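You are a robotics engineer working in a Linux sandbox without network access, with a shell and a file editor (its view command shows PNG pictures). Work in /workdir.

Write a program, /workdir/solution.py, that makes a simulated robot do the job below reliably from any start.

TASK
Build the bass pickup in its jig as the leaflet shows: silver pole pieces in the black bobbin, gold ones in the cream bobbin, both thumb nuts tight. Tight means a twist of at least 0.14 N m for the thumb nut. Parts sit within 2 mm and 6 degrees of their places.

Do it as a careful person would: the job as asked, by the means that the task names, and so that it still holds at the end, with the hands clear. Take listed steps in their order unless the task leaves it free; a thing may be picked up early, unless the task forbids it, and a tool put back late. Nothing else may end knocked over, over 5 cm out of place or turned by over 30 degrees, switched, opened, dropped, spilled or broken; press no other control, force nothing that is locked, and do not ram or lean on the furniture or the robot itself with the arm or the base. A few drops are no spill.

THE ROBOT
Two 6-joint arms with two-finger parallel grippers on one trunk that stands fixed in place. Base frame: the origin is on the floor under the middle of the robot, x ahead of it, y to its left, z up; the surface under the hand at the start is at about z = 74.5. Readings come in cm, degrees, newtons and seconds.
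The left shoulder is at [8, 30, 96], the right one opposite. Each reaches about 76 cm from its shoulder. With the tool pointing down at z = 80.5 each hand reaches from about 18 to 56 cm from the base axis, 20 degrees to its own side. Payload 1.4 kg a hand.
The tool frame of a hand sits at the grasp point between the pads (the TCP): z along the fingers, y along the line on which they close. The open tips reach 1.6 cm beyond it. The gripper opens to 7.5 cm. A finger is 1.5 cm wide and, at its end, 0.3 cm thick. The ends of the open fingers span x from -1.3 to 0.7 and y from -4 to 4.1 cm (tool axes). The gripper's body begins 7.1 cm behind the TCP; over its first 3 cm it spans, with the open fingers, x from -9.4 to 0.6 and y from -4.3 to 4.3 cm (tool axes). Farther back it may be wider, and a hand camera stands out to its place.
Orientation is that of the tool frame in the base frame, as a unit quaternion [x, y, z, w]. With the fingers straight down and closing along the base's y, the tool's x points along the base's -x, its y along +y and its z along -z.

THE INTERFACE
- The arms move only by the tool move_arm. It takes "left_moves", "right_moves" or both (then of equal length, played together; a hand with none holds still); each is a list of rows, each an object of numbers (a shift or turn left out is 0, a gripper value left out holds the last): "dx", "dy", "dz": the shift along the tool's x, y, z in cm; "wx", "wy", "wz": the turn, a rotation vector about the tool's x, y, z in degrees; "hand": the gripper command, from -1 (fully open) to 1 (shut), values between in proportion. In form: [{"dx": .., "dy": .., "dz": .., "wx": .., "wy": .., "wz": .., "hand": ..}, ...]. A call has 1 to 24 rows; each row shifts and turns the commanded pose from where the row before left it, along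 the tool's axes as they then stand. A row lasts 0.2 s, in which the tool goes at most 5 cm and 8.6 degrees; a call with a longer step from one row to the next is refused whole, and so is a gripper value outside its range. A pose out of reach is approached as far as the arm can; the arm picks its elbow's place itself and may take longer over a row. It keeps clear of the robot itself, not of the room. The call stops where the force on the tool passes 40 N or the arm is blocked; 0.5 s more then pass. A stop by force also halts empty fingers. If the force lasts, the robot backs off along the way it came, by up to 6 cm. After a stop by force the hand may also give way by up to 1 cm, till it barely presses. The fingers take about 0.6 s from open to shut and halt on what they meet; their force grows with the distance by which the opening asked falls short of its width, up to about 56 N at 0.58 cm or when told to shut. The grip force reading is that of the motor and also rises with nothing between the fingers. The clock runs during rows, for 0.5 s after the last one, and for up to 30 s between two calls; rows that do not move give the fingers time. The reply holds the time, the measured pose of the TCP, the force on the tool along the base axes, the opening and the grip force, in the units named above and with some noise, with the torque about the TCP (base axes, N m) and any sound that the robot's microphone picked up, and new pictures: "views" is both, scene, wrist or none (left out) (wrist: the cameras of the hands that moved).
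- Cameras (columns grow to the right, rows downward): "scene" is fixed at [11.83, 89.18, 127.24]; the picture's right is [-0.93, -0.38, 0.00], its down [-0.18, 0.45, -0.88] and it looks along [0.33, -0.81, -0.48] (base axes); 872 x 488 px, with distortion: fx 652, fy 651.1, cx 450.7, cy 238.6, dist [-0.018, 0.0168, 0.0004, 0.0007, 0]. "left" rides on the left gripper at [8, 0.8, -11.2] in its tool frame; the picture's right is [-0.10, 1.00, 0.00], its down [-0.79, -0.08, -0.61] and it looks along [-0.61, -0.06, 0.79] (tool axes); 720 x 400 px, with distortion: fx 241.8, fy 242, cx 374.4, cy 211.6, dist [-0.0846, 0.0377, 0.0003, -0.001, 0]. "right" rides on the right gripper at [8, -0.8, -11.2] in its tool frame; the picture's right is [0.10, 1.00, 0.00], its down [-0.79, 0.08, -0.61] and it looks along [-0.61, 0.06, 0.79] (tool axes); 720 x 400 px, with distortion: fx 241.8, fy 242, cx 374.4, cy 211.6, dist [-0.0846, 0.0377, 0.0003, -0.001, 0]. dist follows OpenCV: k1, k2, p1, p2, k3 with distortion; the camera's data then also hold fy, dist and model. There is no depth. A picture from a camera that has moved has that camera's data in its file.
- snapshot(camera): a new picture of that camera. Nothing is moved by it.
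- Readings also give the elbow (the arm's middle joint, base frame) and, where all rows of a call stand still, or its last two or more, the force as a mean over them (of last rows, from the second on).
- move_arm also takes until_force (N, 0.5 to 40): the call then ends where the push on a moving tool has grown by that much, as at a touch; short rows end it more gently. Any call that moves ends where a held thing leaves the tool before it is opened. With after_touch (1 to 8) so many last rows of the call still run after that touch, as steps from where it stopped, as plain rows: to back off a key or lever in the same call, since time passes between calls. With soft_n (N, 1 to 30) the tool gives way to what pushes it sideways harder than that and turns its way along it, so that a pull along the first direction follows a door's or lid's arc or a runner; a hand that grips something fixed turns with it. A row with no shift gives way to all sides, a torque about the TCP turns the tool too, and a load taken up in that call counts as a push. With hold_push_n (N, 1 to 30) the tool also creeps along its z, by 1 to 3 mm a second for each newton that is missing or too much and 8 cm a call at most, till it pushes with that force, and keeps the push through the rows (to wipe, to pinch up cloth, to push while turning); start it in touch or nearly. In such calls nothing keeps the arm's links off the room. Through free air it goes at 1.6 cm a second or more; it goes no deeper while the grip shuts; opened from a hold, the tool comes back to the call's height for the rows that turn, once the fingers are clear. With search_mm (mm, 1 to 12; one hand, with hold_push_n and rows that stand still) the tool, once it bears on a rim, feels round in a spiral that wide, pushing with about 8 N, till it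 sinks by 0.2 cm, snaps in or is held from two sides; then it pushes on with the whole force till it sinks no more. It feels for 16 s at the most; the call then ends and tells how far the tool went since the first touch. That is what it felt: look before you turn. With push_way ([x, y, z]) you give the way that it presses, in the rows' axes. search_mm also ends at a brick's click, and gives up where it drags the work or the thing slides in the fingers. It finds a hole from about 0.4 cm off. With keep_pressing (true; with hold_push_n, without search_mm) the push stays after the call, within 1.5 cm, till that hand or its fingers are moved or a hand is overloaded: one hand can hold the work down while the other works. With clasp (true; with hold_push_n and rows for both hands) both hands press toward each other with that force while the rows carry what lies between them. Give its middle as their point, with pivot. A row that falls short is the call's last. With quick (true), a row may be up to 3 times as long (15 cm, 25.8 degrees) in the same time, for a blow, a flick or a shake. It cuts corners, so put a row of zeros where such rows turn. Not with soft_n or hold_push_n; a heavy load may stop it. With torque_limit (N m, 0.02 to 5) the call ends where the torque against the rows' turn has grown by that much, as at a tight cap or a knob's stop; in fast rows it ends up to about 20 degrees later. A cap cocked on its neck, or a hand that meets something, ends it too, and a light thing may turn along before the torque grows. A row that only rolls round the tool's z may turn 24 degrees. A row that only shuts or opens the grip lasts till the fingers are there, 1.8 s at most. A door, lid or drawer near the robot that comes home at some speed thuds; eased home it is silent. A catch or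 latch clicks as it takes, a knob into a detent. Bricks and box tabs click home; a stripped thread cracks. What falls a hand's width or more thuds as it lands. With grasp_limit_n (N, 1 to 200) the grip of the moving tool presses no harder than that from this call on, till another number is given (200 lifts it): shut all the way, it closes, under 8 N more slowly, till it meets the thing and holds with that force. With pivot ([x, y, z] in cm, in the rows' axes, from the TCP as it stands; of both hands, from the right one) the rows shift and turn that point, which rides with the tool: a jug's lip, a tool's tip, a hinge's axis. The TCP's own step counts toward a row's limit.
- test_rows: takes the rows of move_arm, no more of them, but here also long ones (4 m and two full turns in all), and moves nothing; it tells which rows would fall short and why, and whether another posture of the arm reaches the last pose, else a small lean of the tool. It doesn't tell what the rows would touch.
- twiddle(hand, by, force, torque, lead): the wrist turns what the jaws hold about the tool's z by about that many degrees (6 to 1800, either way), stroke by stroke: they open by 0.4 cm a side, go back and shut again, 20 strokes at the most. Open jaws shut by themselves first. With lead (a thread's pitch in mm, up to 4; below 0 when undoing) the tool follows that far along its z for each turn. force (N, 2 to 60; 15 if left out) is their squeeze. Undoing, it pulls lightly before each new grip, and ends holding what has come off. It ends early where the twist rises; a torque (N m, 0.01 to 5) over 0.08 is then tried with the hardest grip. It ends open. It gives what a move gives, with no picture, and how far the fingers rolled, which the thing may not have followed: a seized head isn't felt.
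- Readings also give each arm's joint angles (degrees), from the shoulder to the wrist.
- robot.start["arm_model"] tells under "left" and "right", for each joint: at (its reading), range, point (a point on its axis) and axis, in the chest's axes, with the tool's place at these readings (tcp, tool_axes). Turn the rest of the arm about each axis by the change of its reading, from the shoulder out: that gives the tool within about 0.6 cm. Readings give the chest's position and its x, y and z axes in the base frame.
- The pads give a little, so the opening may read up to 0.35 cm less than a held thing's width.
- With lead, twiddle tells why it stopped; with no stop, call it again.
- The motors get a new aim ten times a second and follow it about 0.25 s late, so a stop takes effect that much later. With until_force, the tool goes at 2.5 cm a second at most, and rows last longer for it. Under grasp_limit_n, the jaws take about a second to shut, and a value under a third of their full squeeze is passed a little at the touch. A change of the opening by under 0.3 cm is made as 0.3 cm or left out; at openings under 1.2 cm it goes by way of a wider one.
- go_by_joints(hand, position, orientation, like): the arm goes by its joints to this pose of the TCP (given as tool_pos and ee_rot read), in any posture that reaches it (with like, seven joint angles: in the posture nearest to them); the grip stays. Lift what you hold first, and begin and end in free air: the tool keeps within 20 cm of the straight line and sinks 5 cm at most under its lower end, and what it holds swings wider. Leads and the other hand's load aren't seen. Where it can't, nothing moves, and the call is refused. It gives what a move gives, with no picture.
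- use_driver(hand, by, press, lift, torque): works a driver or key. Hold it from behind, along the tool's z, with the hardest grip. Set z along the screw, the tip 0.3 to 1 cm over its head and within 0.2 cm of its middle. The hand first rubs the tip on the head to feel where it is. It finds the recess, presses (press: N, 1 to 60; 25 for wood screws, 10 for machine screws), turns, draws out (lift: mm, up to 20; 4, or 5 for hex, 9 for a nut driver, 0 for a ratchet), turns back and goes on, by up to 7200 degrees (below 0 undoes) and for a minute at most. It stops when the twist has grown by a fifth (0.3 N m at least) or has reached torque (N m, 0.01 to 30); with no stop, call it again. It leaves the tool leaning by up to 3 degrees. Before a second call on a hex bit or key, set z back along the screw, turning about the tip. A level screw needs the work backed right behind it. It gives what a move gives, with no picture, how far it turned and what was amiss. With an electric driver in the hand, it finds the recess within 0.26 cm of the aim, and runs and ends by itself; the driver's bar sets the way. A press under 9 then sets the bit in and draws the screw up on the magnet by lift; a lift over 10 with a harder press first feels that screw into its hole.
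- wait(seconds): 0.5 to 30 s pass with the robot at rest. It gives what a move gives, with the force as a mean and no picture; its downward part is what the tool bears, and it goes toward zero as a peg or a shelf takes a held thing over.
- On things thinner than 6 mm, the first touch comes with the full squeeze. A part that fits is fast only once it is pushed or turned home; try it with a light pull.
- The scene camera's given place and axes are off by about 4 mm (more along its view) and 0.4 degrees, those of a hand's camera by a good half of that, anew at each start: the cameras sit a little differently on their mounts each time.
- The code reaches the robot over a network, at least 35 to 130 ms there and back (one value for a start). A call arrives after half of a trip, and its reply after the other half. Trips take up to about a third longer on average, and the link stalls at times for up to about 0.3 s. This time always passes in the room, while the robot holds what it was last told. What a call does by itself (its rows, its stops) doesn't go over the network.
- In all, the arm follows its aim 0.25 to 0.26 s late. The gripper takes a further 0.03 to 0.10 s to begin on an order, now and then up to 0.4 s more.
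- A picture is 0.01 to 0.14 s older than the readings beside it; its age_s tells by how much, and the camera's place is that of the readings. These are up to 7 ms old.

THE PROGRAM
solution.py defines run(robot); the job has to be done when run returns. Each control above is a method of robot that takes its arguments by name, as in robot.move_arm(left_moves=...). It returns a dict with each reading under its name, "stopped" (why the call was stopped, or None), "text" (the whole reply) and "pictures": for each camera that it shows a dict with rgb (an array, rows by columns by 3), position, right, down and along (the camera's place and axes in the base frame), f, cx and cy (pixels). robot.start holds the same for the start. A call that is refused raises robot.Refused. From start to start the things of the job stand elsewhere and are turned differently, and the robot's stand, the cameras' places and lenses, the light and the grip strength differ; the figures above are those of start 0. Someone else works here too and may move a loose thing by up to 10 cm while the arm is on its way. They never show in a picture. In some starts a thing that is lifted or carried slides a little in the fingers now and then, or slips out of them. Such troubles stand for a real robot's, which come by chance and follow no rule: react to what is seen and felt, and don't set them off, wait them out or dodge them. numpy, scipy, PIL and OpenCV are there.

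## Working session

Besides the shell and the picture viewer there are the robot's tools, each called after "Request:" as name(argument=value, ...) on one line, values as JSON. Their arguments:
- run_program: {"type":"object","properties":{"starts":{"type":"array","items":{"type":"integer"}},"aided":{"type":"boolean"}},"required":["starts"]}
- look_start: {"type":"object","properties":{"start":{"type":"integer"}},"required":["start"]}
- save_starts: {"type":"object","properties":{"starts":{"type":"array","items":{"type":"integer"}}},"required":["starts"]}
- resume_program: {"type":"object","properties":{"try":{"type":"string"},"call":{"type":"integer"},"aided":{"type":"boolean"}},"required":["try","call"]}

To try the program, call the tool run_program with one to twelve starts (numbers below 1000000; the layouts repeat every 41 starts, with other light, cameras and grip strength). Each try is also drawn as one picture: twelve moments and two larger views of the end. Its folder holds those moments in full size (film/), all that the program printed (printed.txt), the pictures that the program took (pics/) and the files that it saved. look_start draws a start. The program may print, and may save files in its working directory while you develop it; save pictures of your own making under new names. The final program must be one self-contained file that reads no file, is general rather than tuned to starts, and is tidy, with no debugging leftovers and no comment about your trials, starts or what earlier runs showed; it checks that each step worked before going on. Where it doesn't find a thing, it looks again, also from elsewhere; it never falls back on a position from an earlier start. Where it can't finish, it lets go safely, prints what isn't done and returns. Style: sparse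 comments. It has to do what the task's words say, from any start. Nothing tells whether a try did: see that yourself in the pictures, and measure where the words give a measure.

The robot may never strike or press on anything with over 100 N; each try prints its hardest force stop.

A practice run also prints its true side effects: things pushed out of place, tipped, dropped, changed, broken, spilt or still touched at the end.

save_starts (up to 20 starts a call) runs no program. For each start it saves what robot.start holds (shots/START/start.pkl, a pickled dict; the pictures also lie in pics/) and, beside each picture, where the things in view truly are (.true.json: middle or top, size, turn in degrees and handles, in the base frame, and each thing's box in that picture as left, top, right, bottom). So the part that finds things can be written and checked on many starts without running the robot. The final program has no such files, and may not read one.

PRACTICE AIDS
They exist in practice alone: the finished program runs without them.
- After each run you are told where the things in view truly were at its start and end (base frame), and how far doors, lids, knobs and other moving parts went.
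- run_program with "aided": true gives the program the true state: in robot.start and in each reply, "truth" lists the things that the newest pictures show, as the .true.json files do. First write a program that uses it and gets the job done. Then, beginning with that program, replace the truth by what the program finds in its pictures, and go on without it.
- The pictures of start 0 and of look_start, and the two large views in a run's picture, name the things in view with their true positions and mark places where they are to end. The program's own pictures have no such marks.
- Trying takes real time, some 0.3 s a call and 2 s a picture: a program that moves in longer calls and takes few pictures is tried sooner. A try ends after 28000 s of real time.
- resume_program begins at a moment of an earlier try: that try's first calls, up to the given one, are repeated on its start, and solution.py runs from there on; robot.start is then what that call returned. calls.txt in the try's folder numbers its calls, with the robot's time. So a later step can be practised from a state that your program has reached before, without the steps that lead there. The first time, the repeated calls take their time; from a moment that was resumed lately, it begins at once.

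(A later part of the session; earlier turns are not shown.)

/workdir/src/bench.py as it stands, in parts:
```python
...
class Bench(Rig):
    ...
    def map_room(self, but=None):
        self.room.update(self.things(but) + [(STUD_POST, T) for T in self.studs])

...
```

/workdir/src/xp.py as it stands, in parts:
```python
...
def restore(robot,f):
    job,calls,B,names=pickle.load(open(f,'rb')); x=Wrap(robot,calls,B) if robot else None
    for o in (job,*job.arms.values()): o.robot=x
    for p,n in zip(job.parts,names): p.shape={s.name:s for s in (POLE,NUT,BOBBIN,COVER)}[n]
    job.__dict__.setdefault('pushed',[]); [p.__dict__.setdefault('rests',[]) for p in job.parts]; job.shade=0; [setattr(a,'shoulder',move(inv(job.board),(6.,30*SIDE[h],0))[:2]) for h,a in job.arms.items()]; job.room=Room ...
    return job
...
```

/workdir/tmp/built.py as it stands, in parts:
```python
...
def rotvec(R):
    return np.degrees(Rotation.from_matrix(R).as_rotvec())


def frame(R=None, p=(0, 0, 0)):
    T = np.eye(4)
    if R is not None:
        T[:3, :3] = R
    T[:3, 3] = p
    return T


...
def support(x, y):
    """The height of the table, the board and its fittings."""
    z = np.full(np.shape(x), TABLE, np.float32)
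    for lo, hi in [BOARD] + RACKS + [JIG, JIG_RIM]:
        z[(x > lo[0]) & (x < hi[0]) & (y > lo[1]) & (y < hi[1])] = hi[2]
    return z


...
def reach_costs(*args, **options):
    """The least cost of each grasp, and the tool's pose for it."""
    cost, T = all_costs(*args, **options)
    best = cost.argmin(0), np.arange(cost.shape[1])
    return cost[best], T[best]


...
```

```bash
cd /workdir; cat src/plan.py src/rig.py src/room.py
```

```text
from detect import *


def turns(axis, angles):
    return np.array([frame(rot(np.multiply(axis, a))) for a in angles])


def on_pad(P):
    """Whether points (tool axes) lie on the inner face of a finger."""
    return (P[..., 2] < 1.6) & (P[..., 2] > -1.5) & (P[..., 0] < 0.65) & (P[..., 0] > np.interp(-P[..., 2], -SECTIONS[0], SECTIONS[1]))


class Grasps:
    """Ways to hold a part, and the turns that leave it looking the same.

    Each has a tool pose in the part's frame, a width, a cost, and the step (tool axes) that draws the fingers out of holes.
    """

    def __init__(self, rows, alike):
        self.poses, self.widths, self.costs, self.exits = (np.array(column) for column in zip(*rows))
        self.alike = alike


def round_grasps(width, span, heights, deepest, leans):
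    """The pads lie along the axis, between the ends of span; the tips reach no more than deepest past it if the part lies."""
    axis = np.outer(np.linspace(*span, 40), [0, 0, 1])
    for lean in leans:
        R = tool(0, lean)
        pad, way = R @ [0, 0, 1.05], np.sign(lean)
        past = (way * (FINGER_POINTS @ R.T - pad)[:, 0]).max()
        for back in [0.0] + [past - deepest] * int(20 < abs(lean) < 160 and past > deepest + 0.05):
            for height in heights:
                G = frame(R, np.array([-way * back, 0, height]) - pad)
                touch = on_pad(move(inv(G), axis)).mean() * (span[1] - span[0])
                if touch > 0.45:
                    yield G, width, 2.5 * max(1.0 - touch, 0) + back, np.zeros(3)


def rough_grasps(width, span, heights):
    """Pinches by the pads' margins, for tight places, and at a slant that the part gives way to, for far ones."""
    axis = np.outer(np.linspace(*span, 20), [0, 0, 1])
    for lean, back, height, slant in np.r_[lattice(range(-90, 91, 10), (-0.8, -0.55, -0.3, 0.3, 0.55, 0.8), heights, [0]),
                                           lattice(range(40, 66, 5), (0, -0.3), heights, (-40, -28, 28, 40))]:
        R = tool(0, lean)
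        G = frame(R, np.array([back, 0, 0]) - R @ [0, 0, 1.05])
        touch = min(on_pad(move(inv(G), axis + (x, 0, -height))).mean() for x in (-0.15, 0.15)) * (span[1] - span[0])
        if touch > 0.25:
            yield frame(rot([slant, 0, 0]), (0, 0, height)) @ G, width, 2.5 * max(1.0 - touch, 0) + abs(slant) / 20, np.zeros(3)


def end_grasps(length, offsets):
    """The pads close on the ends of a round part that lies."""
    for way, offset in lattice((1, -1), offsets):
        R = rot([90 * way, 0, 0])
        yield frame(R, -R @ [offset, 0, 1.35]), length, 0.5 + abs(offset), np.zeros(3)


def side_grasps(across, bottom):
    """The pads close across the width."""
    for lean, offset in lattice(np.arange(-52.5, 53, 7.5), (0, 1.5, -1.5, 3, -3)):
        R = tool(90, lean)
        G = frame(R, (0, offset - (R @ [0, 0, 1.2])[1], bottom - (FINGER_POINTS @ R.T)[:, 2].min()))
        yield G, across, abs(lean) / 60 + (offset / 2.2) ** 2, np.zeros(3)


def face_grasps():
    """The pads close on the faces of a bobbin that stands on its side with its x upward."""
    for G, width, cost, step in side_grasps(1.3, 0.1):
        for turn in HALF_TURN:
            yield frame(LYING) @ turn @ G, width, cost, step


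def hole_grasps(top, rows):
    """The front corners of the fingers dip into the outer holes of a row and pinch what lies between them."""
    for lean, x in lattice(np.arange(20, 56, 5), rows):
        R, slope = tool(0, lean), math.tan(math.radians(lean))
        depth = min(0.4, 0.95 / (slope + 1 / slope))
        corner = np.array([x + depth * (slope - 1 / slope) / 2, 0, top - depth])
        yield frame(R, corner - R @ FINGER_CORNER), 4.7, 4 * (0.4 - depth), R.T @ [0, 0, 0.9]


SPINS, HALF_TURN = turns([0, 0, 1], range(0, 360, 10)), turns([0, 0, 1], (0, 180))
BOTH_ENDS = turns([0, 1, 0], (0, 180))
GRASPS = {"pole": Grasps([*round_grasps(0.95, (-1.0, 1.0), (-0.1, 0.3, 0.6, 0.9, 1.2), 0.38, range(-90, 91, 5)), *end_grasps(2.2, [0])],
                         (BOTH_ENDS[:, None] @ SPINS).reshape(-1, 4, 4)),
          "nut": Grasps([*round_grasps(2.15, (0.5, 1.5), (0.7, 0.95, 1.2, 1.5), 0.8, range(-175, 181, 5)), *end_grasps(3.0, (0, 0.6, -0.7))], SPINS),
          "bobbin": Grasps([*side_grasps(2.2, -0.3), *hole_grasps(0.65, [0])], (BOTH_ENDS[:, None] @ HALF_TURN).reshape(-1, 4, 4)),
          "cover": Grasps([*side_grasps(5.35, -0.1), *hole_grasps(1.05, [ROW, -ROW])], HALF_TURN)}
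ROUGH_GRASPS = {"pole": Grasps([*rough_grasps(0.95, (-1.0, 1.0), (0.1, 0.6, 1.0)), *end_grasps(2.2, (-0.7, -0.4, 0.4, 0.65))], GRASPS["pole"].alike),
                "nut": Grasps([*rough_grasps(2.15, (0.5, 1.5), (0.8, 1.3)), *end_grasps(3.0, (-1.0, 0.8))], SPINS)}
FACE_GRASPS = Grasps(face_grasps(), np.eye(4)[None])


def all_costs(arm, room, grasps, at, spare=0.7, least=0.04, steep=3):
    """The costs and the tool's poses for a part at this pose, by the part's turns and the grasps; steep weighs the need to see it from above."""
    T = at @ grasps.alike[:, None] @ grasps.poses
    cost = np.where((T[..., 2, 2] < -0.4) & (np.abs(T[..., 2, 1]) < 0.75), 0.0, np.inf)
    on = np.isfinite(cost)
    sight = unit(placed(T[on], arm.mount[None, :3, 3])[:, 0] - at[:3, 3])[:, 2]
    cost[on] = arm.strain(T[on]) + 3 * T[on][:, 2, 1] ** 2 + 2 * np.maximum(T[on][:, 2, 2] + 0.85, 0) + steep * np.maximum(0.7 - sight, 0) ** 2
    for width in np.unique(grasps.widths):
        on = (cost < 12) & (grasps.widths == width)
        if on.any():
            cost[on] += room.crowding(T[on], width, spare, least)
    return np.where(cost < 12, cost, np.inf), T


def reach_costs(*args, **options):
    """The least cost of each grasp, and the tool's pose for it."""
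    cost, T = all_costs(*args, **options)
    best = cost.argmin(0), np.arange(cost.shape[1])
    return cost[best], T[best]


def pushers(in_hole):
    """Poses of the shut fingers that push along x, with a flat side or with a corner in a hole, and their costs. The origin is at the part's top."""
    headings, depths = (range(0, 360, 15), (0.15, 0.22, 0.3)) if in_hole else ((90, -90), (0.7, 1.0))
    heading, lean, roll, depth = lattice(headings, range(36, 65, 4), range(-110, 111, 10), depths).T
    T = hinge(2, heading, 0) @ hinge(1, -lean, 0) @ frame(DOWN) @ hinge(2, roll, 0)
    P = placed(T, TIP_POINTS)
    height = (P[..., 2] - P[..., 2].min(1, keepdims=True)) / depth[:, None]
    front, low_front = (np.where(height < h, P[..., 0], -np.inf) for h in (1.0, 0.4))
    ramp = (front.max(1) - low_front.max(1)) / (0.6 * depth)
    share = (height < 1 if in_hole else np.exp((front - front.max(1, keepdims=True)) / 0.08))[..., None]
    T[:, :3, 3] = -np.c_[((P * share).sum(1) / share.sum(1))[:, :2], P[..., 2].min(1) + depth]
    width = (np.linalg.norm(placed(T, TIP_POINTS)[..., :2], axis=-1) * (height < 1)).max(1)
    cost = lean / 40 + 2 * ramp + 3 * (1 - depth / depth.max())
    order = [k for k in np.argsort(cost) if (ramp[k] < 1 and width[k] < 0.55 if in_hole else ramp[k] < 0.2)]
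    _, first = np.unique(np.c_[heading, lean, np.round(roll / 90), depth * (not in_hole)][order], axis=0, return_index=True)
    return T[order][first], cost[order][first]


PUSHERS = {in_hole: pushers(in_hole) for in_hole in (False, True)}


def slide(shape, turn, fingers, spots, normals):
    """The places and turns, all as complex numbers, of a flat part that fingers push along x; without normals the spots are holes."""
    place, inertia, track = 0 * turn, (0.55 * shape.radius) ** 2, []
    for k, finger in enumerate(np.linspace(fingers[0], fingers[-1], 6 * len(fingers) - 5)):
        P = (place - finger)[:, None] + turn[:, None] * spots
        depth = np.where((np.abs(P.imag) < 0.7) & (P.real > -0.6), np.maximum(-P.real, 0), 0)
        across = 1j * turn * spots[depth.argmax(1)]
        inward, friction = (1, np.pi) if normals is None else (-turn * normals[depth.argmax(1)], 0.45)
        force = 1 - across * across.real / (inertia + np.abs(across) ** 2)
        force = inward * np.exp(1j * np.angle(force / inward).clip(-friction, friction))
        spin = (force * across.conj()).real / inertia
        amount = depth.max(1) * np.real(inward) / np.maximum(((force + spin * across) / inward).real, 0.1)
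        place, turn = place + amount * force, turn * np.exp(1j * amount * spin)
        track += [(place, turn)] * (k % 6 == 0)
    return np.array(track).transpose(1, 2, 0)


def slides(room, shape, T, in_hole):
    """Lines along which a flat part can be pushed. Gives, step by step, the frames on them, the part's poses and the risks."""
    T = max(T @ GRASPS[shape.name].alike, key=lambda T: T[2, 2])
    body, holes = shape.solids[0], np.array([rim[:, 0].mean(0) for rim, _ in shape.holes if rim[0, 0, 2] > 0])
    foot = shape.points[shape.points[:, 2] < body.z0 + 0.01]
    level, flat = move(T, foot)[:, 2].min(), np.array([1, 1j, 0])
    heading, lane = lattice(range(0, 360, 10), range(len(holes)) if in_hole else np.arange(-4.5, 4.6, 0.75)).T
    turn = np.exp(1j * (math.atan2(-T[0, 1], T[1, 1]) - np.radians(heading)))
    if in_hole:
        spots, normals, start = holes @ flat, None, turn * (holes @ flat)[lane]
    else:
        spots, normals = body.rim @ flat, body.normal @ flat
        P = turn[:, None] * spots
        start = 1j * lane + np.where(np.abs(P.imag - lane[:, None]) < 1.5, P.real, 0).min(1) - 0.6
    fingers = start + np.arange(11)[:, None] * (2.0 if in_hole else 1.0)
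    (place, turned), (other_place, other_turn) = (slide(shape, turn, fingers + miss, spots, normals) for miss in (0.25j, -0.25j))
    ways = hinge(2, heading[:, None], (*T[:2, 3], level - body.z0))
    frames = ways @ hinge(2, 0 * place.real, np.dstack([fingers.T.real, fingers.T.imag, 0 * place.real + body.z1]))
    poses = ways @ hinge(2, np.angle(turned, deg=True), np.dstack([place.real, place.imag, 0 * place.real]))
    if in_hole:
        frames[:, 0, :3, 3] = move(T, holes[lane])
    feet = [foot - inset * unit(foot * [4, 1, 0]) for inset in (0.3, 0.5, 0.7, 0.9)]
    core = next((P for P in feet if room.gaps(poses[0, 0], P, [0])[0] > -0.3), feet[-1])
    blocked = (room.gaps(poses, core, [0])[0] < -0.3) | (support(poses[..., 0, 3], poses[..., 1, 3]) < level - 0.3)
    risk = np.maximum.accumulate(np.where(blocked, np.inf, 1.5 * (room.gaps(poses, foot, [2])[0] < -1.1)), 1)
    risk += 0.04 * np.abs(place) + 0.45 * (np.abs(place - other_place) + 3 * np.abs(turned - other_turn))
    return frames, poses, np.where(np.abs(place) + 3 * np.abs(turned - turn[:, None]) > 1.2, risk, np.inf)
from plan import *

HANDS = tuple(SIDE)
SURVEYS = [((-20, -7, 6), (-32, -16, 0, 16, 32), 24, 0), ((-26, -13, 0, 13), (-40, -24, -8, 8, 24, 40), 20, 25),
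           ((-21, -10, 1, 12), (-44, -31, -18, -6, 6, 18, 31, 44), 17, -25)]


class Trouble(Exception):
    """A step did not go as planned."""


class Rig:
    """The robot at its table: both arms and the way from place to place."""

    def __init__(self, robot, board):
        self.robot, self.board, self.room = robot, board, Room(board)
        self.arms = {hand: Arm(robot, hand, self.board) for hand in HANDS}
        for hand, arm in self.arms.items():
            arm.look(robot.start["pictures"][hand])
            arm.sync()
        self.busy, self.surveys = set(HANDS), 0

    def use(self, hand):
        """Gives this arm, with the other one out of the way."""
        for other in self.busy - {hand}:
            self.park(self.arms[other])
        if hand not in self.busy:
            self.arms[hand].sync()
        self.busy = {hand}
        return self.arms[hand]

    def park(self, arm):
        s = SIDE[arm.hand]
        self.travel(arm, inv(self.board) @ frame(tool(40 * s, 0), (23, 44 * s, 99)))

    def travel(self, arm, goal, load=None, opening=None):
        """Up, across by the joints at a height that is clear, and down."""
        start = arm.pose
        for height in np.arange(min(start[2, 3], goal[2, 3]), 32, 1.5):
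            stops = [arm.joints_for(raised(T, max(height - T[2, 3], 0))) for T in (start, goal)]
            across = np.array([arm.tool_at(q) for q in self.between(arm, *stops, 3.0)])
            if self.room.clearance(across, max(arm.width, opening or 0), load).min() > 1.5:
                break
        path = [arm.q]
        for T in self.steps(start, max(height - start[2, 3], 0)):
            path.append(arm.joints_for(T))
        options = {} if opening is None else {"openings": {len(path) - 1: opening}, "grasp_limit_n": 200}
        path += self.between(arm, path[-1], stops[1], 7.0)
        path += [arm.joints_for(T) for T in self.steps(goal, max(height - goal[2, 3], 0))[-2::-1] + [goal]]
        stopped = arm.follow(path[1:], **options)
        if stopped:
            raise Trouble(stopped)

    @staticmethod
    def steps(T, rise):
        n = math.ceil(rise / 2.0)
        return [raised(T, rise * (k + 1) / n) for k in range(n)]

    @staticmethod
    def between(arm, a, b, step):
        span = np.linalg.norm(forward(arm.hand, a)[:3, 3] - forward(arm.hand, b)[:3, 3])
        n = max(1, math.ceil(max(np.abs(b - a).max(), 2 * span) / step))
        return [a + (b - a) * (k + 1) / n for k in range(n)]

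    def viewpoint(self, hand, target, distance, turn=0.0):
        """The best pose from which the hand's camera has the target in free sight, after its cost. Rolled, it can look down behind the jig."""
        arm = self.arms[hand]
        toward = target[:2] - arm.shoulder
        rolls = (-100, -70, 0, 70, 100) if target[0] > JIG[1][0] else [0]
        yaw, lean, roll, far, row = lattice(range(-60, 61, 15), range(-20, 66, 5), rolls, [1, 1.2, 1.45, 1.75], [-0.3, -0.42, -0.55]).T
        T = hinge(2, math.degrees(math.atan2(toward[1], toward[0])) + yaw, 0) @ hinge(1, -lean, 0) @ hinge(2, roll, 0) @ frame(DOWN)
        sight = np.einsum("nij,nj->ni", T[:, :3, :3] @ arm.mount[:3, :3], unit(np.c_[0 * row, row, 1 + 0 * row]))
        T[:, :3, 3] = target - distance * far[:, None] * sight - T[:, :3, :3] @ arm.mount[:3, 3]
        cost = 0.3 * arm.strain(T) + np.abs(yaw + 0.4 * roll - turn) / 30 + 6 * (1 + sight[:, 2]) + 2.5 * (far - 1) + 3 * np.abs(row + 0.42) + 0.5 * (roll != 0)
        on = cost < np.inf
        cost[on] += np.where(self.room.clearance(T[on], FULL_OPENING) < 2.5, np.inf, 0)
        return cost.min(), T[cost.argmin()]

    def view_from(self, arm, pose):
        try:
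            self.travel(arm, pose, opening=FULL_OPENING)
        except Trouble as trouble:
            print("On the way to a viewpoint:", trouble)
        return arm.look()

    def survey(self):
        """Pictures of the whole table from both hands, each time from other places."""
        xs, ys, distance, turn = SURVEYS[self.surveys % len(SURVEYS)]
        self.surveys += 1
        targets = [(x, y, 0) for k, y in enumerate(ys) for x in xs[::1 if k % 2 else -1]]
        options = {hand: [self.viewpoint(hand, target, distance, turn * SIDE[hand]) for target in targets] for hand in HANDS}
        costs = {hand: np.array([cost for cost, _ in options[hand]]) for hand in HANDS}
        views = []
        for hand in HANDS:
            arm = self.use(hand)
            for k in np.flatnonzero(costs[hand] < np.minimum(*costs.values()) + 1.5)[::int(SIDE[hand])]:
                views.append(self.view_from(arm, options[hand][k][1]))
        return views
from shapes import *


def raised(T, dz):
    return frame(None, (0, 0, dz)) @ T


# Sections of a finger: z, back edge, thickness.
FINGER_SECTIONS = [(1.6, -0.6, 0.3), (1.2, -0.9, 0.34), (0.8, -1.25, 0.4), (0.4, -1.6, 0.46), (0.0, -1.9, 0.52), (-0.6, -2.4, 0.62),
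                   (-1.3, -3.05, 0.75), (-2.3, -3.9, 1.1), (-3.3, -5.0, 1.5), (-4.2, -6.2, 1.85), (-5.5, -9.4, 2.4)]
SECTIONS, FINGER_CORNER = np.array(FINGER_SECTIONS).T, np.array([0.65, 0, 1.6])
FINGER_POINTS = np.array([(x, y, z) for z, back, thick in FINGER_SECTIONS for x in np.linspace(0.65, back, 4)
                          for y in (0.0, 0.3 + (thick - 0.3) * (1 - 0.6 * (0.65 - x) / (0.65 - back)))])
TIP_POINTS = np.r_[[(x, s * np.interp(-z, -SECTIONS[0], SECTIONS[2]), z) for z in 1.6 - np.linspace(0, 1.6, 22) ** 2 for s in (1, -1)
                    for x in (0.65, np.interp(-z, -SECTIONS[0], SECTIONS[1]))],
                   lattice(np.linspace(-0.6, 0.65, 12), (-0.3, 0.3), [1.6]), lattice((-0.6, 0.65), np.linspace(-0.3, 0.3, 7), [1.6])]
BODY_POINTS = np.concatenate([lattice(np.linspace(-9.4, 0.7, 6), np.linspace(-4.3, 4.3, 6), [-7.0, -10.0]),
                              lattice([-14.0, -9.0, -4.4, -1.4], [-3.0, 0.0, 3.0], [-14.0, -17.0, -20.0]),
                              lattice([7.4, 9.0, 10.7], [-2.1, -0.7, 0.7, 2.1], [-10.3, -13.2]), lattice([2.0, 3.5, 5.0, 6.5], [0.0], [-11.0])])


def finger_points(*widths):
    return np.concatenate([(FINGER_POINTS + [0, w / 2, 0]) * [1, s, 1] for w in set(widths) for s in (1, -1)])


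POSTS = [((-1.0, y - 7, 70.0), (13.0, y + 7, 104.0)) for y in (30, -30)]


def support(x, y):
    """The height of the table, the board and its fittings."""
    z = np.full(np.shape(x), TABLE, np.float32)
    for lo, hi in [BOARD] + RACKS + [JIG, JIG_RIM]:
        z[(x > lo[0]) & (x < hi[0]) & (y > lo[1]) & (y < hi[1])] = hi[2]
    return z


class Room:
    """Height maps of all that the hands must keep clear of, grown sideways by each of MARGINS."""

    CELL, CORNER, MARGINS = 0.125, np.array([-60.0, -75.0]), (0.14, 0.4, 1.0)

    def __init__(self, board):
        x, y = np.meshgrid(*(np.arange(c, -c, self.CELL) for c in self.CORNER), indexing="ij")
        bx, by = move(board, np.stack([x, y, 0 * x], -1)).transpose(2, 0, 1)[:2]
        leaflet = np.clip(2.0 * (x - 17.6) + TABLE, TABLE, 27.0) * (np.abs(y) < 33)
        shirt = np.clip(3.0 * (14.0 - np.hypot(x - 1.0, y - 53.0)) + TABLE, TABLE, 9.0)
        beam = np.where((bx < BEAM[1][0]) & (np.abs(by) < BEAM[1][1]), BEAM[1][2] - FELT_HEIGHT, TABLE)
        posts = np.where((np.hypot(bx - 6, np.abs(by) - 30) < 6.5) | (np.hypot(bx + 4, by) < 6), 50.0, TABLE)
        piano = np.where((y < -58) & (x > -6), 30.0, TABLE)
        self.fixed = np.float32(np.max([support(x, y), np.where(leaflet > 0, leaflet, TABLE), shirt, beam, posts, piano], 0))
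        self.update([])

    def update(self, things):
        z = self.fixed.copy()
        for shape, T in things:
            for solid in shape.solids:
                P = move(T, solid.points)
                cells = np.int32(np.round((P[:, 1::-1] - self.CORNER[::-1]) / self.CELL))
                lo = np.maximum(cells.min(0), 0)
                patch = z[lo[1]:cells[:, 1].max() + 1, lo[0]:cells[:, 0].max() + 1]
                if patch.size:
                    mask = cv2.fillConvexPoly(np.zeros(patch.shape, np.uint8), cv2.convexHull(cells - lo), 1) > 0
                    patch[mask] = np.maximum(patch[mask], P[:, 2].max())
        sizes = [2 * round(m / self.CELL) + 1 for m in self.MARGINS]
        self.maps = [cv2.dilate(z, cv2.getStructuringElement(cv2.MORPH_ELLIPSE, (n, n))) for n in sizes]

    def gaps(self, T, P, levels):
        """For poses T, the least height of the points P over the maps of these levels."""
        W = P @ np.swapaxes(T[..., :3, :3], -1, -2) + T[..., None, :3, 3]
        cell = np.clip(np.rint((W[..., :2] - self.CORNER) / self.CELL).astype(int), 0, np.array(self.fixed.shape) - 1)
        return [(W[..., 2] - self.maps[k][cell[..., 0], cell[..., 1]]).min(-1) for k in levels]

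    def crowding(self, T, width, spare, least=0.04):
        """What it costs that hands at poses T, shut on this width or opened by spare, are near something; inf if they touch."""
        tight, = self.gaps(T, finger_points(width, width + spare), [0])
        easy, = self.gaps(T, finger_points(width + 2 * spare), [1])
        body, = self.gaps(T, BODY_POINTS, [2])
        return np.where((tight > least) & (body > 0.6 + 2 * least), 1.0 * (easy < 0) + np.maximum(0.2 - tight, 0) * 3 + np.maximum(2 - body, 0), np.inf)

    def clearance(self, T, width, load=None):
        return self.gaps(T, np.concatenate([finger_points(width), BODY_POINTS] + ([] if load is None else [load])), [2])[0]
```

```bash
cd /workdir; cat src/xp.py; cat tmp/far3.py | head -40; cat go; cat src/arm.py
```

```text
import sys,pickle,time,os,traceback
from dbg import *
from job import *
class Wrap:
    """practice wrapper: counts calls, keeps the newest truth"""
    def __init__(s,robot,calls=0,B=None):
        s.robot=robot; s.start=robot.start; s.calls=calls; s.truth=robot.start.get('truth') or []; s.Refused=robot.Refused; s.B=B; s.time=0; s.pics=0
        s.out=sys.stdout; sys.stdout=open('log.txt','w',buffering=1); s.note_truth()
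        for name in ('move_arm','snapshot','go_by_joints','twiddle','wait','test_rows'):
            def wrap(f,name=name):
                def g(**kw):
                    r=f(**kw); s.calls+=1; s.last=r; s.time=r.get('time_s',s.time); s.pics+=name=='snapshot'
                    if r.get('truth'): s.truth=r['truth']; s.note_truth()
                    if r.get('stopped'): print('!! stopped',r['stopped'],s.calls)
                    if 'sound' in r.get('text',''): print('!! ',[l for l in r['text'].split('\n') if 'sound' in l],s.calls)
                    return r
                return g
            setattr(s,name,wrap(getattr(robot,name)))
    def note_truth(s):
        if s.B is None and any(t['name']=='pickup kit board' for t in s.truth): s.B=true_board(s.truth)
    def error(s,shape,T):
        c=[(move(inv(s.B),t['centre'])-T[:3,3],t['tilt'],(t['yaw']-rotvec(s.B[:3,:3])[2])%180-90) for t in s.truth if SH.get(t['name']) is shape] if s.B is not None else []
        if not c: return '#%d'%s.calls
        d,tilt,yaw=min(c,key=lambda c:np.linalg.norm(c[0])); return 'TRUE%s t%d y%.0f #%d'%(d,tilt,yaw,s.calls)
    def nut(s,T):
        c=[(move(inv(s.B),t['centre']),t['yaw']) for t in s.truth if t['name']=='thumb nut'] if s.B is not None else []
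        return min(c,key=lambda c:np.linalg.norm(c[0]-T[:3,3])) if c else None
    def plate(s):
        if s.B is None: return
        return [(move(inv(s.B),t['centre']),t['yaw']) for t in s.truth if t['name']=='pickup baseplate']
def save(job,name):
    x=job.robot; room=job.room; job.room=None
    for o in (job,*job.arms.values()): o.robot=None
    for a in job.arms.values(): a.reply={k:v for k,v in a.reply.items() if k!='pictures'}
    pickle.dump((job,x.calls,x.B,[p.shape.name for p in job.parts]),open(name+'.state','wb'))
    for o in (job,*job.arms.values()): o.robot=x
    job.room=room
def play(j,stop=99):
    try:
        for name,*step in j.steps_left()[:stop]:
            print('>>>',name)
            ok=j.attempt(*step); n=sum(p.fitted for p in j.parts)
            print('<<<',name,ok,'call',j.robot.calls,'t %.0f'%j.robot.time,'cpu %.0f'%time.process_time(),time.strftime('%H:%M'))
            if not ok: break
            save(j,'s%02d'%n)
        else:
            if stop==99:
                print('DONE')
        if stop==99: j.clear_hands()
    except Exception: traceback.print_exc(file=sys.stdout)
    sys.stdout=j.robot.out; print('fitted',sum(p.fitted for p in j.parts),'failures',sum(p.failures for p in j.parts),'calls',j.robot.calls)
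def begin(robot):
    keep_views(); w=Wrap(robot); j=Job(w,locate_board(w)); j.take_stock(j.survey()); save(j,'s00'); return j
def restore(robot,f):
    job,calls,B,names=pickle.load(open(f,'rb')); x=Wrap(robot,calls,B) if robot else None
    for o in (job,*job.arms.values()): o.robot=x
    for p,n in zip(job.parts,names): p.shape={s.name:s for s in (POLE,NUT,BOBBIN,COVER)}[n]
    job.__dict__.setdefault('pushed',[]); [p.__dict__.setdefault('rests',[]) for p in job.parts]; job.shade=0; [setattr(a,'shoulder',move(inv(job.board),(6.,30*SIDE[h],0))[:2]) for h,a in job.arms.items()]; job.room=Room(job.board); job.map_room()
    return job
def keep_views():
    old=Arm.look
    def look(s,picture=None):
        v=old(s,picture); v.truth=s.robot.truth; v.hand=s.hand; v.q=s.q; dumpv([v],'v%04d.view'%s.robot.calls); return v
    Arm.look=look
def dumpv(views,f):
    imgs=[v.img for v in views]
    for v in views: v.img=None
    pickle.dump(views,open(f,'wb'))
    for v,i in zip(views,imgs): v.img=i
def loadv(f):
    V=pickle.load(open(f,'rb'))
    for v in (V if isinstance(V,list) else [V]): v.img=cv2.GaussianBlur(v.rgb.astype(np.float32),(0,0),.6)
    return V

def probe(j):
    for part in [p for p in j.parts if p.shape is NUT]:
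        arm,stroke=j.strokes(part)[0]; j.use(arm.hand); j.exit=np.eye(4); k=len(stroke)*2//3; T=stroke[k]
        j.travel(arm,raised(T,3.0),opening=3.1); arm.look(); arm.line(raised(T,1)); arm.look(); arm.line(T)
        c=frame(None,part.pose[:3,3]); at=lambda a:c@frame(rot([0,0,a]))@inv(c)@T
        arm.line(at(3)); free=arm.reply[arm.hand+'_wrist_torque'][2]; arm.grip(0,200); out=[]; y0=j.robot.nut(T)[1]
        for a in (4,5,6,7,8,9,10,12,15):
            arm.follow([arm.joints_for(at(a))],free=False); out.append('%.2f/%.0f'%(arm.reply[arm.hand+'_wrist_torque'][2],j.robot.nut(T)[1]-y0))
        print('probe',arm.hand,'free',free,*out); arm.grip(3.1); j.withdraw(arm)
from far2 import *
import time
yaw=lambda T:round((rotvec(T[:3,:3])[2]+90)%180-90)
for i in map(int,sys.argv[1:]):
    j=ideal(i)
    for p in j.parts:
        if p.pose is None or p.shape not in(BOBBIN,COVER) or abs(p.pose[2,2])<.5: continue
        j.map_room(p); g=GRASPS[p.shape.name]
        for n in range(9):
            c=j.hardness(g,p.pose)[0]
            if c<4.5: break
            t=time.time(); gain,push=j.plan_push(p); print(i,p.shape.name,p.pose[:3,3].round(1),'hard %.1f'%c,end=' ')
            if push is None: print('none'); break
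            arm,path,end,kind=push
            q,s=joints(arm.hand,j.board@path[0]); print('gain %.1f'%gain,arm.hand,'->',end[:3,3].round(1),'yaw',yaw(p.pose),yaw(end),'lean %.0f roll %.0f wag %.0f str %.1f'%(np.degrees(np.arccos(-path[0][2,2])),q[5],q[4],s),'way',(path[-1]-path[0])[:2,3].round(1),kind[2],'hard %.1f'%j.hardness(g,end)[0],'%.0fs'%(time.time()-t),flush=True)
            if gain<0 and c<14: break
            p.pose=end
#!/bin/bash
# go 'body' : snapshot the sources and write a practice driver
rm -rf /workdir/snap; cp -r /workdir/src /workdir/snap
printf "import sys; sys.path.insert(0,'/workdir/snap')\nfrom xp import *\ndef run(robot):\n    %s\n" "$1" > /workdir/solution.py; cd /workdir; python -c "import solution"
from board import *

# A finger's outline as its camera sees it (tool axes, y from the pad outward).
FINGER = np.array([(0.825, 1.664, -4.2), (0.74, 0.629, -1.481), (0.717, 0.16, 1.219), (0.602, -0.055, 1.29), (-0.379, -0.072, 1.24),
                   (-1.572, -0.094, -0.206), (-3.648, 0.045, -2.523)])
SMALLEST_STEP = np.array([0.03, 0.04, 0.06, 0.08, 0.1, 0.3])
JITTER = np.array([0.05, 0.1, 0.08, 0.12, 0.12, 0.15])
INCHING_LEAD = np.array([0.9, 0.55, 0.5, 0.65, 0.6, 0.9])
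FULL_OPENING = 7.5
BEAM = ((-20.0, -44.5, 70.0), (14.6, 44.5, 86.6))
HAND_CORNERS = np.r_[lattice([7.4, 10.7], [-2.1, 2.1], [-10.3, -13.2]), lattice([-9.4, 0.7], [-6.5, 6.5], [-5.5, -10.0])]


def finger_edges(width):
    out = []
    for s in (1, -1):
        Y = (FINGER + [0, width / 2, 0]) * [1, s, 1]
        ways = [(0, s, 0)] * 2 + [(0.6, 0, 0.8)] + [(0, -s, 0)] * 3
        out += [segment(a, b, way, 0.25) for a, b, way in zip(Y, Y[1:], ways)]
    return np.concatenate(out)


def finger_border(inner, outer):
    top = inner.max(-1)
    return (np.ptp(inner, axis=-1) < 0.3 * top + 8) & (top < 110) & (outer.sum(-1) > 1.25 * inner.sum(-1))


def gravity_torques(hand, q):
    T, chain = forward(hand, q, True)
    p = [link[:3, 3] for link in chain]
    masses = [((p[1] + p[2]) / 2, 1.3, 1), ((p[2] + p[3]) / 2, 1.0, 2), (p[4], 0.7, 3), (move(T, [-4.4, 0, -11]), 0.9, 5)]
    return np.array([sum(np.cross(c - p[j], [0, 0, -0.0981 * m]) @ chain[j][:3, JOINT_AXES[j]] for c, m, last in masses if j <= last)
                     for j in range(6)])


def twist(T, origin):
    """The turn and shift, in outer axes, that take origin to T."""
    return np.r_[rotvec(T[:3, :3] @ origin[:3, :3].T), T[:3, 3] - origin[:3, 3]]


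class Arm:
    """One arm. A Kalman filter learns from the pictures where the hand truly is for given readings.

    Its state: base (6), joint zeros (6), joint sag (6), joint play (6), camera mount (6), passing joint errors (6), zoom.
    """

    def __init__(self, robot, hand, board):
        self.robot, self.hand, self.board = robot, hand, board
        self.shoulder = move(inv(board), (6.0, 30.0 * SIDE[hand], 0))[:2]
        self.q, self.slack = None, np.zeros(6)
        self.passing = np.array([0.12, 0.12, 0.15, 0.2, 0.25, 0.25])
        self.x = np.r_[np.zeros(12), 0, 0.1, 0.1, 0.7, 0.7, 0, np.zeros(19)]
        self.P = np.diag(np.r_[0.2, 0.2, 0.5, 0.8, 0.8, 0.4, [2.5] * 6, 0, 0.1, 0.15, 0.5, 0.8, 0, 0.1, 0.03, 0.03, 0.05, 0.15, 0.15,
                               [0.4] * 3, [0.4] * 3, self.passing, 0.7] ** 2)
        self.take(robot.start)
        self.command, self.lag, self.sag = None, np.array([0.27, 0.95, 0.52, 0.5, 0.53, 0.4]), np.array([0, -0.15, -0.13, 0, 0, 0])
        self.given_mount = inv(self.read) @ View(robot.start["pictures"][hand]).given
        self.mount, self.mount_spread = self.given_mount.copy(), np.diag([0.15, 0.15, 0.15, 0.45, 0.25, 0.5, 0.001]) ** 2

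    def take(self, reply):
        self.reply, self.width = reply, reply[self.hand + "_grip_width"]
        s, a = SIDE[self.hand], reply[self.hand + "_joint angles"]
        q = np.array([-s * a[0], a[1], a[3], a[4], s * (a[5] - 90), s * a[6]])
        T, chain = forward(self.hand, q, True)
        J = np.radians([np.cross(link[:3, k], T[:3, 3] - link[:3, 3]) for link, k in zip(chain, JOINT_AXES)]).T
        q = q + J.T @ np.linalg.solve(J @ J.T + 0.04 * np.eye(3), reply[self.hand + "_tool_pos"] - T[:3, 3])
        self.read = forward(self.hand, q)
        if self.q is not None:
            self.slack = np.clip(self.slack + (q - self.q) / 0.25, -1, 1)
            keep = np.ones(37)
            keep[30:36] = np.exp(-np.linalg.norm(q - self.q) / 40 - np.abs(q - self.q).clip(0, 1) / 8)
            self.x, self.P = self.x * keep, self.P * np.outer(keep, keep)
            self.P[30:36, 30:36] += np.diag(self.passing ** 2 * (1 - keep[30:36] ** 2))
        self.q = q

    def camera_at(self, q, x=None, torques=None):
        x = self.x if x is None else x
        torques = gravity_torques(self.hand, q) if torques is None else torques
        T = forward(self.hand, q + x[6:12] + x[12:18] * torques + x[18:24] * self.slack + x[30:36])
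        return frame(rot(x[:3]), x[3:6]) @ inv(self.board) @ T @ self.given_mount @ frame(rot(x[24:27]), x[27:30])

    def tool_at(self, q):
        return self.camera_at(q) @ inv(self.mount)

    @property
    def pose(self):
        return self.tool_at(self.q)

    def reading_for(self, T):
        """The read pose at which the tool is truly at T."""
        read = self.board @ T
        for _ in range(4):
            read = read @ inv(self.tool_at(joints(self.hand, read)[0])) @ T
        return read

    def strain(self, T):
        """How awkward the arm's posture is with the tool at these poses; inf where it cannot get."""
        x = self.x
        hand = self.mount @ inv(self.given_mount @ frame(rot(x[24:27]), x[27:30]))
        q, stretch = joints(self.hand, self.board @ inv(frame(rot(x[:3]), x[3:6])) @ T @ hand)
        q = q - x[6:12] - x[12:18] * gravity_torques(self.hand, [0, 45, 70, 45, 0, 0])
        spare = np.minimum(q - JOINT_LOW, JOINT_HIGH - q)[..., [0, 1, 3, 4, 5]].min(-1)
        cost = np.maximum(stretch - 45.5, 0) ** 2 / 6 + np.maximum(1 - spare / 12, 0) ** 2 * 2 + np.maximum(q[..., 2] - 140, 0) / 15
        fine = (stretch < LONGEST) & (spare > 0) & (q[..., 2] < JOINT_HIGH[2])
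        P = placed(forward(self.hand, q[fine]), HAND_CORNERS)
        fine[fine] = np.maximum(P - BEAM[1], BEAM[0] - P).max(-1).min(-1) > 1.7
        return np.where(fine, cost, np.inf)

    def look(self, picture=None):
        """Takes a picture and learns the hand's place from the board in it."""
        view = View(picture or self.robot.snapshot(camera=self.hand)["pictures"][self.hand])
        torques = gravity_torques(self.hand, self.q)
        view.T, view.f = self.camera_at(self.q), view.f * (1 + self.x[36] / 100)
        H = np.zeros((7, 37))
        H[:6] = np.stack([twist(self.camera_at(self.q, self.x + d, torques), view.T) for d in 0.01 * np.eye(37)], 1) / 0.01
        H[6, 36] = 1
        S = H @ self.P @ H.T + np.diag([0.03, 0.03, 0.03, 0.01, 0.01, 0.01, 0.01]) ** 2
        doubt = math.sqrt(np.trace(S[:3, :3])) * 4.2 + math.sqrt(np.trace(S[3:6, 3:6])) * 10
        change, spread, view.agree = fit_camera(view, S, max(2 * doubt, 10))
        view.spread, view.change = spread, change
        K = self.P @ H.T @ np.linalg.inv(S)
        self.x, self.P = self.x + K @ change, self.P - K @ (S - spread) @ K.T
        left = twist(view.T, self.camera_at(self.q))
        self.x = self.x + K @ np.r_[left, 0]
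        if self.width > FULL_OPENING - 0.1:
            self.find_fingers(view)
        view.tool = view.T @ inv(self.mount)
        view.hands = [(view.tool, self.width)]
        return view

    def find_fingers(self, view):
        def measure(view, reach):
            E = finger_edges(self.width)
            uv, n, ok = in_picture(view, E)
            off, contrast = seek(view, uv, n, reach, finger_border)
            ok &= contrast > 0
            return E[ok, 0], (uv + off[:, None] * n)[ok], n[ok]

        seen, zoom, view.T = view.T, view.f, self.mount
        _, spread, agree = fit_camera(view, self.mount_spread, 60 * math.sqrt(self.mount_spread[5, 5]), measure)
        if agree > 45:
            self.mount, self.mount_spread = view.T, spread + np.diag([0.01] * 6 + [0]) ** 2
        view.T, view.f = seen, zoom

    def play(self, commands, openings={}, **options):
        """Sends commanded poses (base frame) as rows, with openings by their numbers. Gives the reason if the call was stopped.

        The robot keeps two decimals of a row, so the command is followed in those too.
        """
        rows, last = [], self.command
        for number, T in enumerate(commands):
            start, d = last, twist(T, last)
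            n = max(1, math.ceil(max(np.linalg.norm(d[:3]) / 8.3, np.linalg.norm(d[3:]) / 4.8)))
            for k in range(n):
                step = inv(last) @ shifted(start, d * (k + 1) / n)
                row = np.r_[step[:3, 3], rotvec(step[:3, :3])].round(2)
                rows.append(dict(zip(("dx", "dy", "dz", "wx", "wy", "wz"), row.tolist())))
                last = last @ frame(rot(row[3:]), row[:3])
            if number in openings:
                rows[-1]["hand"] = float(np.clip(1 - 2 * openings[number] / FULL_OPENING, -1, 1))
        for k in range(0, len(rows), 24):
            self.take(self.robot.move_arm(**{self.hand + "_moves": rows[k:k + 24]}, **options))
            if self.reply["stopped"]:
                stopped = self.reply["stopped"]
                self.sync()
                return stopped
        self.command = last
        if max(joints(self.hand, T)[1] for T in commands) > LONGEST - 0.2:
            self.sync()
        return None

    def sync(self):
        """Makes the commanded pose known again."""
        self.command = self.read
        try:
            self.take(self.robot.go_by_joints(hand=self.hand, position=self.read[:3, 3].tolist(),
                                              orientation=Rotation.from_matrix(self.read[:3, :3]).as_quat().tolist()))
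        except self.robot.Refused as refusal:
            print("Refused:", refusal)

    def drag(self, q):
        """How far each joint trails its command; the shoulder's friction grows with its load."""
        return self.lag * [1, 0.3 + 0.078 * abs(gravity_torques(self.hand, q)[1]), 1, 1, 1, 1]

    def follow(self, path, free=True, **options):
        """Leads the joints through the readings in path, each commanded ahead by what its friction holds it back."""
        lead = np.clip((joints(self.hand, self.command)[0] - self.q - self.sag) / self.drag(self.q), -1, 1)
        lead = np.where(np.abs(path[-1] - self.q) < SMALLEST_STEP, 0, lead)
        commands, last, start = [], self.q, self.q
        for q in path:
            lead, last = np.clip(lead + (q - last) / SMALLEST_STEP * 2 * (np.abs(np.array(path) - start).max(0) > SMALLEST_STEP), -1, 1), q
            commands.append(forward(self.hand, q + lead * self.drag(q) + self.sag))
        stopped = self.play(commands, **options)
        if free and not stopped and np.linalg.norm(twist(forward(self.hand, last), self.read)[3:]) > 0.6:
            note("  short", last - self.q, self.q)
            self.sync()
            return "the arm fell short" if np.abs(last - self.q).max() > 4 else None
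        if free and not stopped and last[2] > 50:
            short = np.clip(last - self.q, -0.5, 0.5) * (np.abs(lead) > 0.99) * (np.abs(self.q - start) > 1.0)
            self.lag, self.sag = np.clip(self.lag + 0.1 * short * lead, 0.1, 2.0), self.sag + 0.08 * short
        return stopped

    def joints_for(self, T):
        return np.clip(joints(self.hand, self.reading_for(T))[0], JOINT_LOW - 1, JOINT_HIGH + 1)

    def line(self, T, step=1.5, **options):
        start = self.pose
        d = twist(T, start)
        n = max(1, math.ceil(max(np.linalg.norm(d[:3]) / (4 * step), np.linalg.norm(d[3:]) / step)))
        return self.follow([self.joints_for(shifted(start, d * k / n)) for k in range(1, n + 1)], **options)

    def sunk(self, q, point, height):
        """The joints q with the shoulder turned till a point of the tool is at this height."""
        q, step = q.copy(), np.array([0, 0.1, 0, 0, 0, 0])
        for _ in range(2):
            a, b = (move(self.tool_at(p), point)[2] for p in (q, q + step))
            q += step * (height - a) / (b - a)
        return q

    def sink(self, point, height):
        """Moves by the shoulder alone, so that the other joints stay where their friction holds them."""
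        goal = self.sunk(self.q, point, height)
        n = 1 + int(abs(move(self.pose, point)[2] - height) / 0.3)
        return self.follow([self.q + (goal - self.q) * (k + 1) / n for k in range(n)], free=False)

    def aim(self, points, goals, tolerance=0.04, tries=10):
        """Inches a few joints till sinking will bring the points of the tool onto their goals. Gives the miss that is left."""
        points, goals = np.atleast_2d(points), np.atleast_2d(goals)
        middle, height, extra = points.mean(0), goals[:, 2].mean(), np.zeros(6)

        def entry(q):
            return move(self.tool_at(self.sunk(q, middle, height)), points)[:, :2].ravel()

        for k in range(tries + 1):
            for more in (0.0, 0.2, 0.4):
                if not 0.15 < move(self.pose, middle)[2] - height < 1.0:
                    self.sink(middle, height + 0.5 + more)
            miss = goals[:, :2].ravel() - entry(self.q)
            worst = np.linalg.norm(miss.reshape(-1, 2), axis=1).max()
            if worst < tolerance or k == tries:
                return worst
            J = np.stack([entry(self.q + 0.1 * step) - entry(self.q) for step in np.eye(6)], 1) / 0.1
            rise = np.array([move(self.tool_at(self.q + 0.1 * step) - self.pose, middle)[2] for step in np.eye(6)]) / 0.1
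            lever, plans = np.linalg.norm(J, axis=0) / math.sqrt(len(points)), []
            for chosen in ([5, 2], [5, 3], [0, 2], [0, 3], [5, 0]) if len(points) == 1 else ([0, 2, 5], [0, 3, 5], [0, 2, 4], [0, 3, 4]):
                d = np.zeros(6)
                d[chosen] = np.linalg.lstsq(J[:, chosen], miss, rcond=None)[0]
                d *= np.abs(d) * lever > 0.6 * tolerance
                plans.append((np.linalg.norm(miss - J @ d) + (d != 0) @ (JITTER * lever) + 0.2 * abs(rise @ d) + 0.02 * np.abs(d).sum(), d))
            d, before = min(plans, key=lambda plan: plan[0])[1], self.q
            command = self.q + self.sag + d + np.sign(d) * (INCHING_LEAD + extra) * self.drag(self.q)
            command[1] -= 0.4 * (k % 2)
            self.play([forward(self.hand, command)])
            extra = np.where((self.q - before) * d < 0.3 * d ** 2, extra + 0.2, 0)
            note("    aim %.2f" % worst, d, self.q - before)

    def grip(self, width, force=200):
        return self.play([self.command], {0: width}, grasp_limit_n=force)
```

```bash
cd /workdir/tmp; cat > ud.py <<'E'
import sys; sys.path.insert(0,'/workdir/src')
from xp import *
j=restore(None,'/workdir/runs/063_start112/s12.state')
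part=[p for p in j.parts if p.shape is NUT and not p.fitted][0]
g=GRASPS['nut']
lean=np.array([rotvec(DOWN@G[:3,:3])[1] for G in g.poses]).round()
for pos in [(-11.68,-3.56),(-10,10),(-20,0),(-10,-35),(-18,20)]:
  part.pose=frame(rot([180,0,0]),(*pos,1.5+support(np.array(pos[0]),np.array(pos[1]))))
  j.map_room(part)
  for arm in j.arms.values():
    c=reach_costs(arm,j.room,g,part.pose)[0]
    print(pos,arm.hand,sorted(set(lean[np.isfinite(c)])))
part.pose=frame(rot([180,0,0]),(-11.68,-3.56,1.5)); j.map_room(part)
rests=j.rests(part,np.array([-5,0,0]),[np.eye(4), *SPINS[::3] @ frame(NUT_LYING)])
there=np.array([[reach_costs(arm,j.room,g,at)[0] for arm in j.arms.values()] for at in rests])
print(sorted(set(lean[np.isfinite(there).any((0,1))])))
print(sorted(set(lean)))
print(NUT_LYING)
E
python ud.py
```

```text
(-11.68, -3.56) left [np.float64(-180.0), np.float64(-175.0), np.float64(-170.0), np.float64(-165.0), np.float64(-160.0), np.float64(-155.0), np.float64(160.0), np.float64(165.0), np.float64(170.0), np.float64(175.0)]
(-11.68, -3.56) right [np.float64(-180.0), np.float64(-175.0), np.float64(-170.0), np.float64(-165.0), np.float64(-160.0), np.float64(-155.0), np.float64(160.0), np.float64(165.0), np.float64(170.0), np.float64(175.0)]
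(-10, 10) left [np.float64(-180.0), np.float64(-175.0), np.float64(-170.0), np.float64(-165.0), np.float64(-160.0), np.float64(-155.0), np.float64(160.0), np.float64(165.0), np.float64(170.0), np.float64(175.0)]
(-10, 10) right []
(-20, 0) left [np.float64(-180.0), np.float64(-175.0), np.float64(-170.0), np.float64(-165.0), np.float64(-160.0), np.float64(-155.0), np.float64(160.0), np.float64(165.0), np.float64(170.0), np.float64(175.0)]
(-20, 0) right [np.float64(-180.0), np.float64(-175.0), np.float64(-170.0), np.float64(-165.0), np.float64(-160.0), np.float64(-155.0), np.float64(160.0), np.float64(165.0), np.float64(170.0), np.float64(175.0)]
(-10, -35) left []
(-10, -35) right [np.float64(-180.0), np.float64(-175.0), np.float64(-170.0), np.float64(-165.0), np.float64(-160.0), np.float64(-155.0), np.float64(160.0), np.float64(165.0), np.float64(170.0), np.float64(175.0)]
(-18, 20) left [np.float64(-180.0), np.float64(-175.0), np.float64(-170.0), np.float64(-165.0), np.float64(-160.0), np.float64(-155.0), np.float64(160.0), np.float64(165.0), np.float64(170.0), np.float64(175.0)]
(-18, 20) right []
[np.float64(-130.0), np.float64(-125.0), np.float64(-120.0), np.float64(-115.0), np.float64(-110.0), np.float64(-105.0), np.float64(-100.0), np.float64(-95.0), np.float64(-90.0), np.float64(-85.0), np.float64(-80.0), np.float64(-75.0), np.float64(-70.0), np.float64(-65.0), np.float64(-60.0), np.float64(-55.0), np.float64(-50.0), np.float64(-45.0), np.float64(-40.0), np.float64(-35.0), np.float64(-30.0), np.float64(-25.0), np.float64(-20.0), np.float64(-15.0), np.float64(-10.0), np.float64(-5.0), np.float64(0.0), np.float64(5.0), np.float64(10.0), np.float64(15.0), np.float64(20.0), np.float64(25.0), np.float64(30.0), np.float64(35.0), np.float64(40.0), np.float64(45.0), np.float64(50.0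), np.float64(55.0), np.float64(60.0), np.float64(65.0), np.float64(70.0), np.float64(75.0), np.float64(80.0), np.float64(85.0), np.float64(90.0), np.float64(95.0), np.float64(100.0), np.float64(105.0), np.float64(110.0), np.float64(115.0), np.float64(120.0), np.float64(127.0)]
[np.float64(-180.0), np.float64(-175.0), np.float64(-170.0), np.float64(-165.0), np.float64(-160.0), np.float64(-155.0), np.float64(-150.0), np.float64(-145.0), np.float64(-140.0), np.float64(-135.0), np.float64(-130.0), np.float64(-125.0), np.float64(-120.0), np.float64(-115.0), np.float64(-110.0), np.float64(-105.0), np.float64(-100.0), np.float64(-95.0), np.float64(-90.0), np.float64(-85.0), np.float64(-80.0), np.float64(-75.0), np.float64(-70.0), np.float64(-65.0), np.float64(-60.0), np.float64(-55.0), np.float64(-50.0), np.float64(-45.0), np.float64(-40.0), np.float64(-35.0), np.float64(-30.0), np.float64(-25.0), np.float64(-20.0), np.float64(-15.0), np.float64(-10.0), np.float64(-5.0), np.float64(0.0), np.float64(5.0), np.float64(10.0), np.float64(15.0), np.float64(20.0), np.float64(25.0), np.float64(30.0), np.float64(35.0), np.float64(40.0), np.float64(45.0), np.float64(50.0), np.float64(55.0), np.float64(60.0), np.float64(65.0), np.float64(70.0), np.float64(75.0), np.float64(80.0), np.float64(85.0), np.float64(90.0), np.float64(95.0), np.float64(100.0), np.float64(105.0), np.float64(110.0), np.float64(115.0), np.float64(120.0), np.float64(125.0), np.float64(127.0), np.float64(130.0), np.float64(135.0), np.float64(140.0), np.float64(145.0), np.float64(150.0), np.float64(155.0), np.float64(160.0), np.float64(165.0), np.float64(170.0), np.float64(175.0)]
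[[ 0.18  0.    0.98]
 [ 0.    1.    0.  ]
 [-0.98  0.    0.18]]
```

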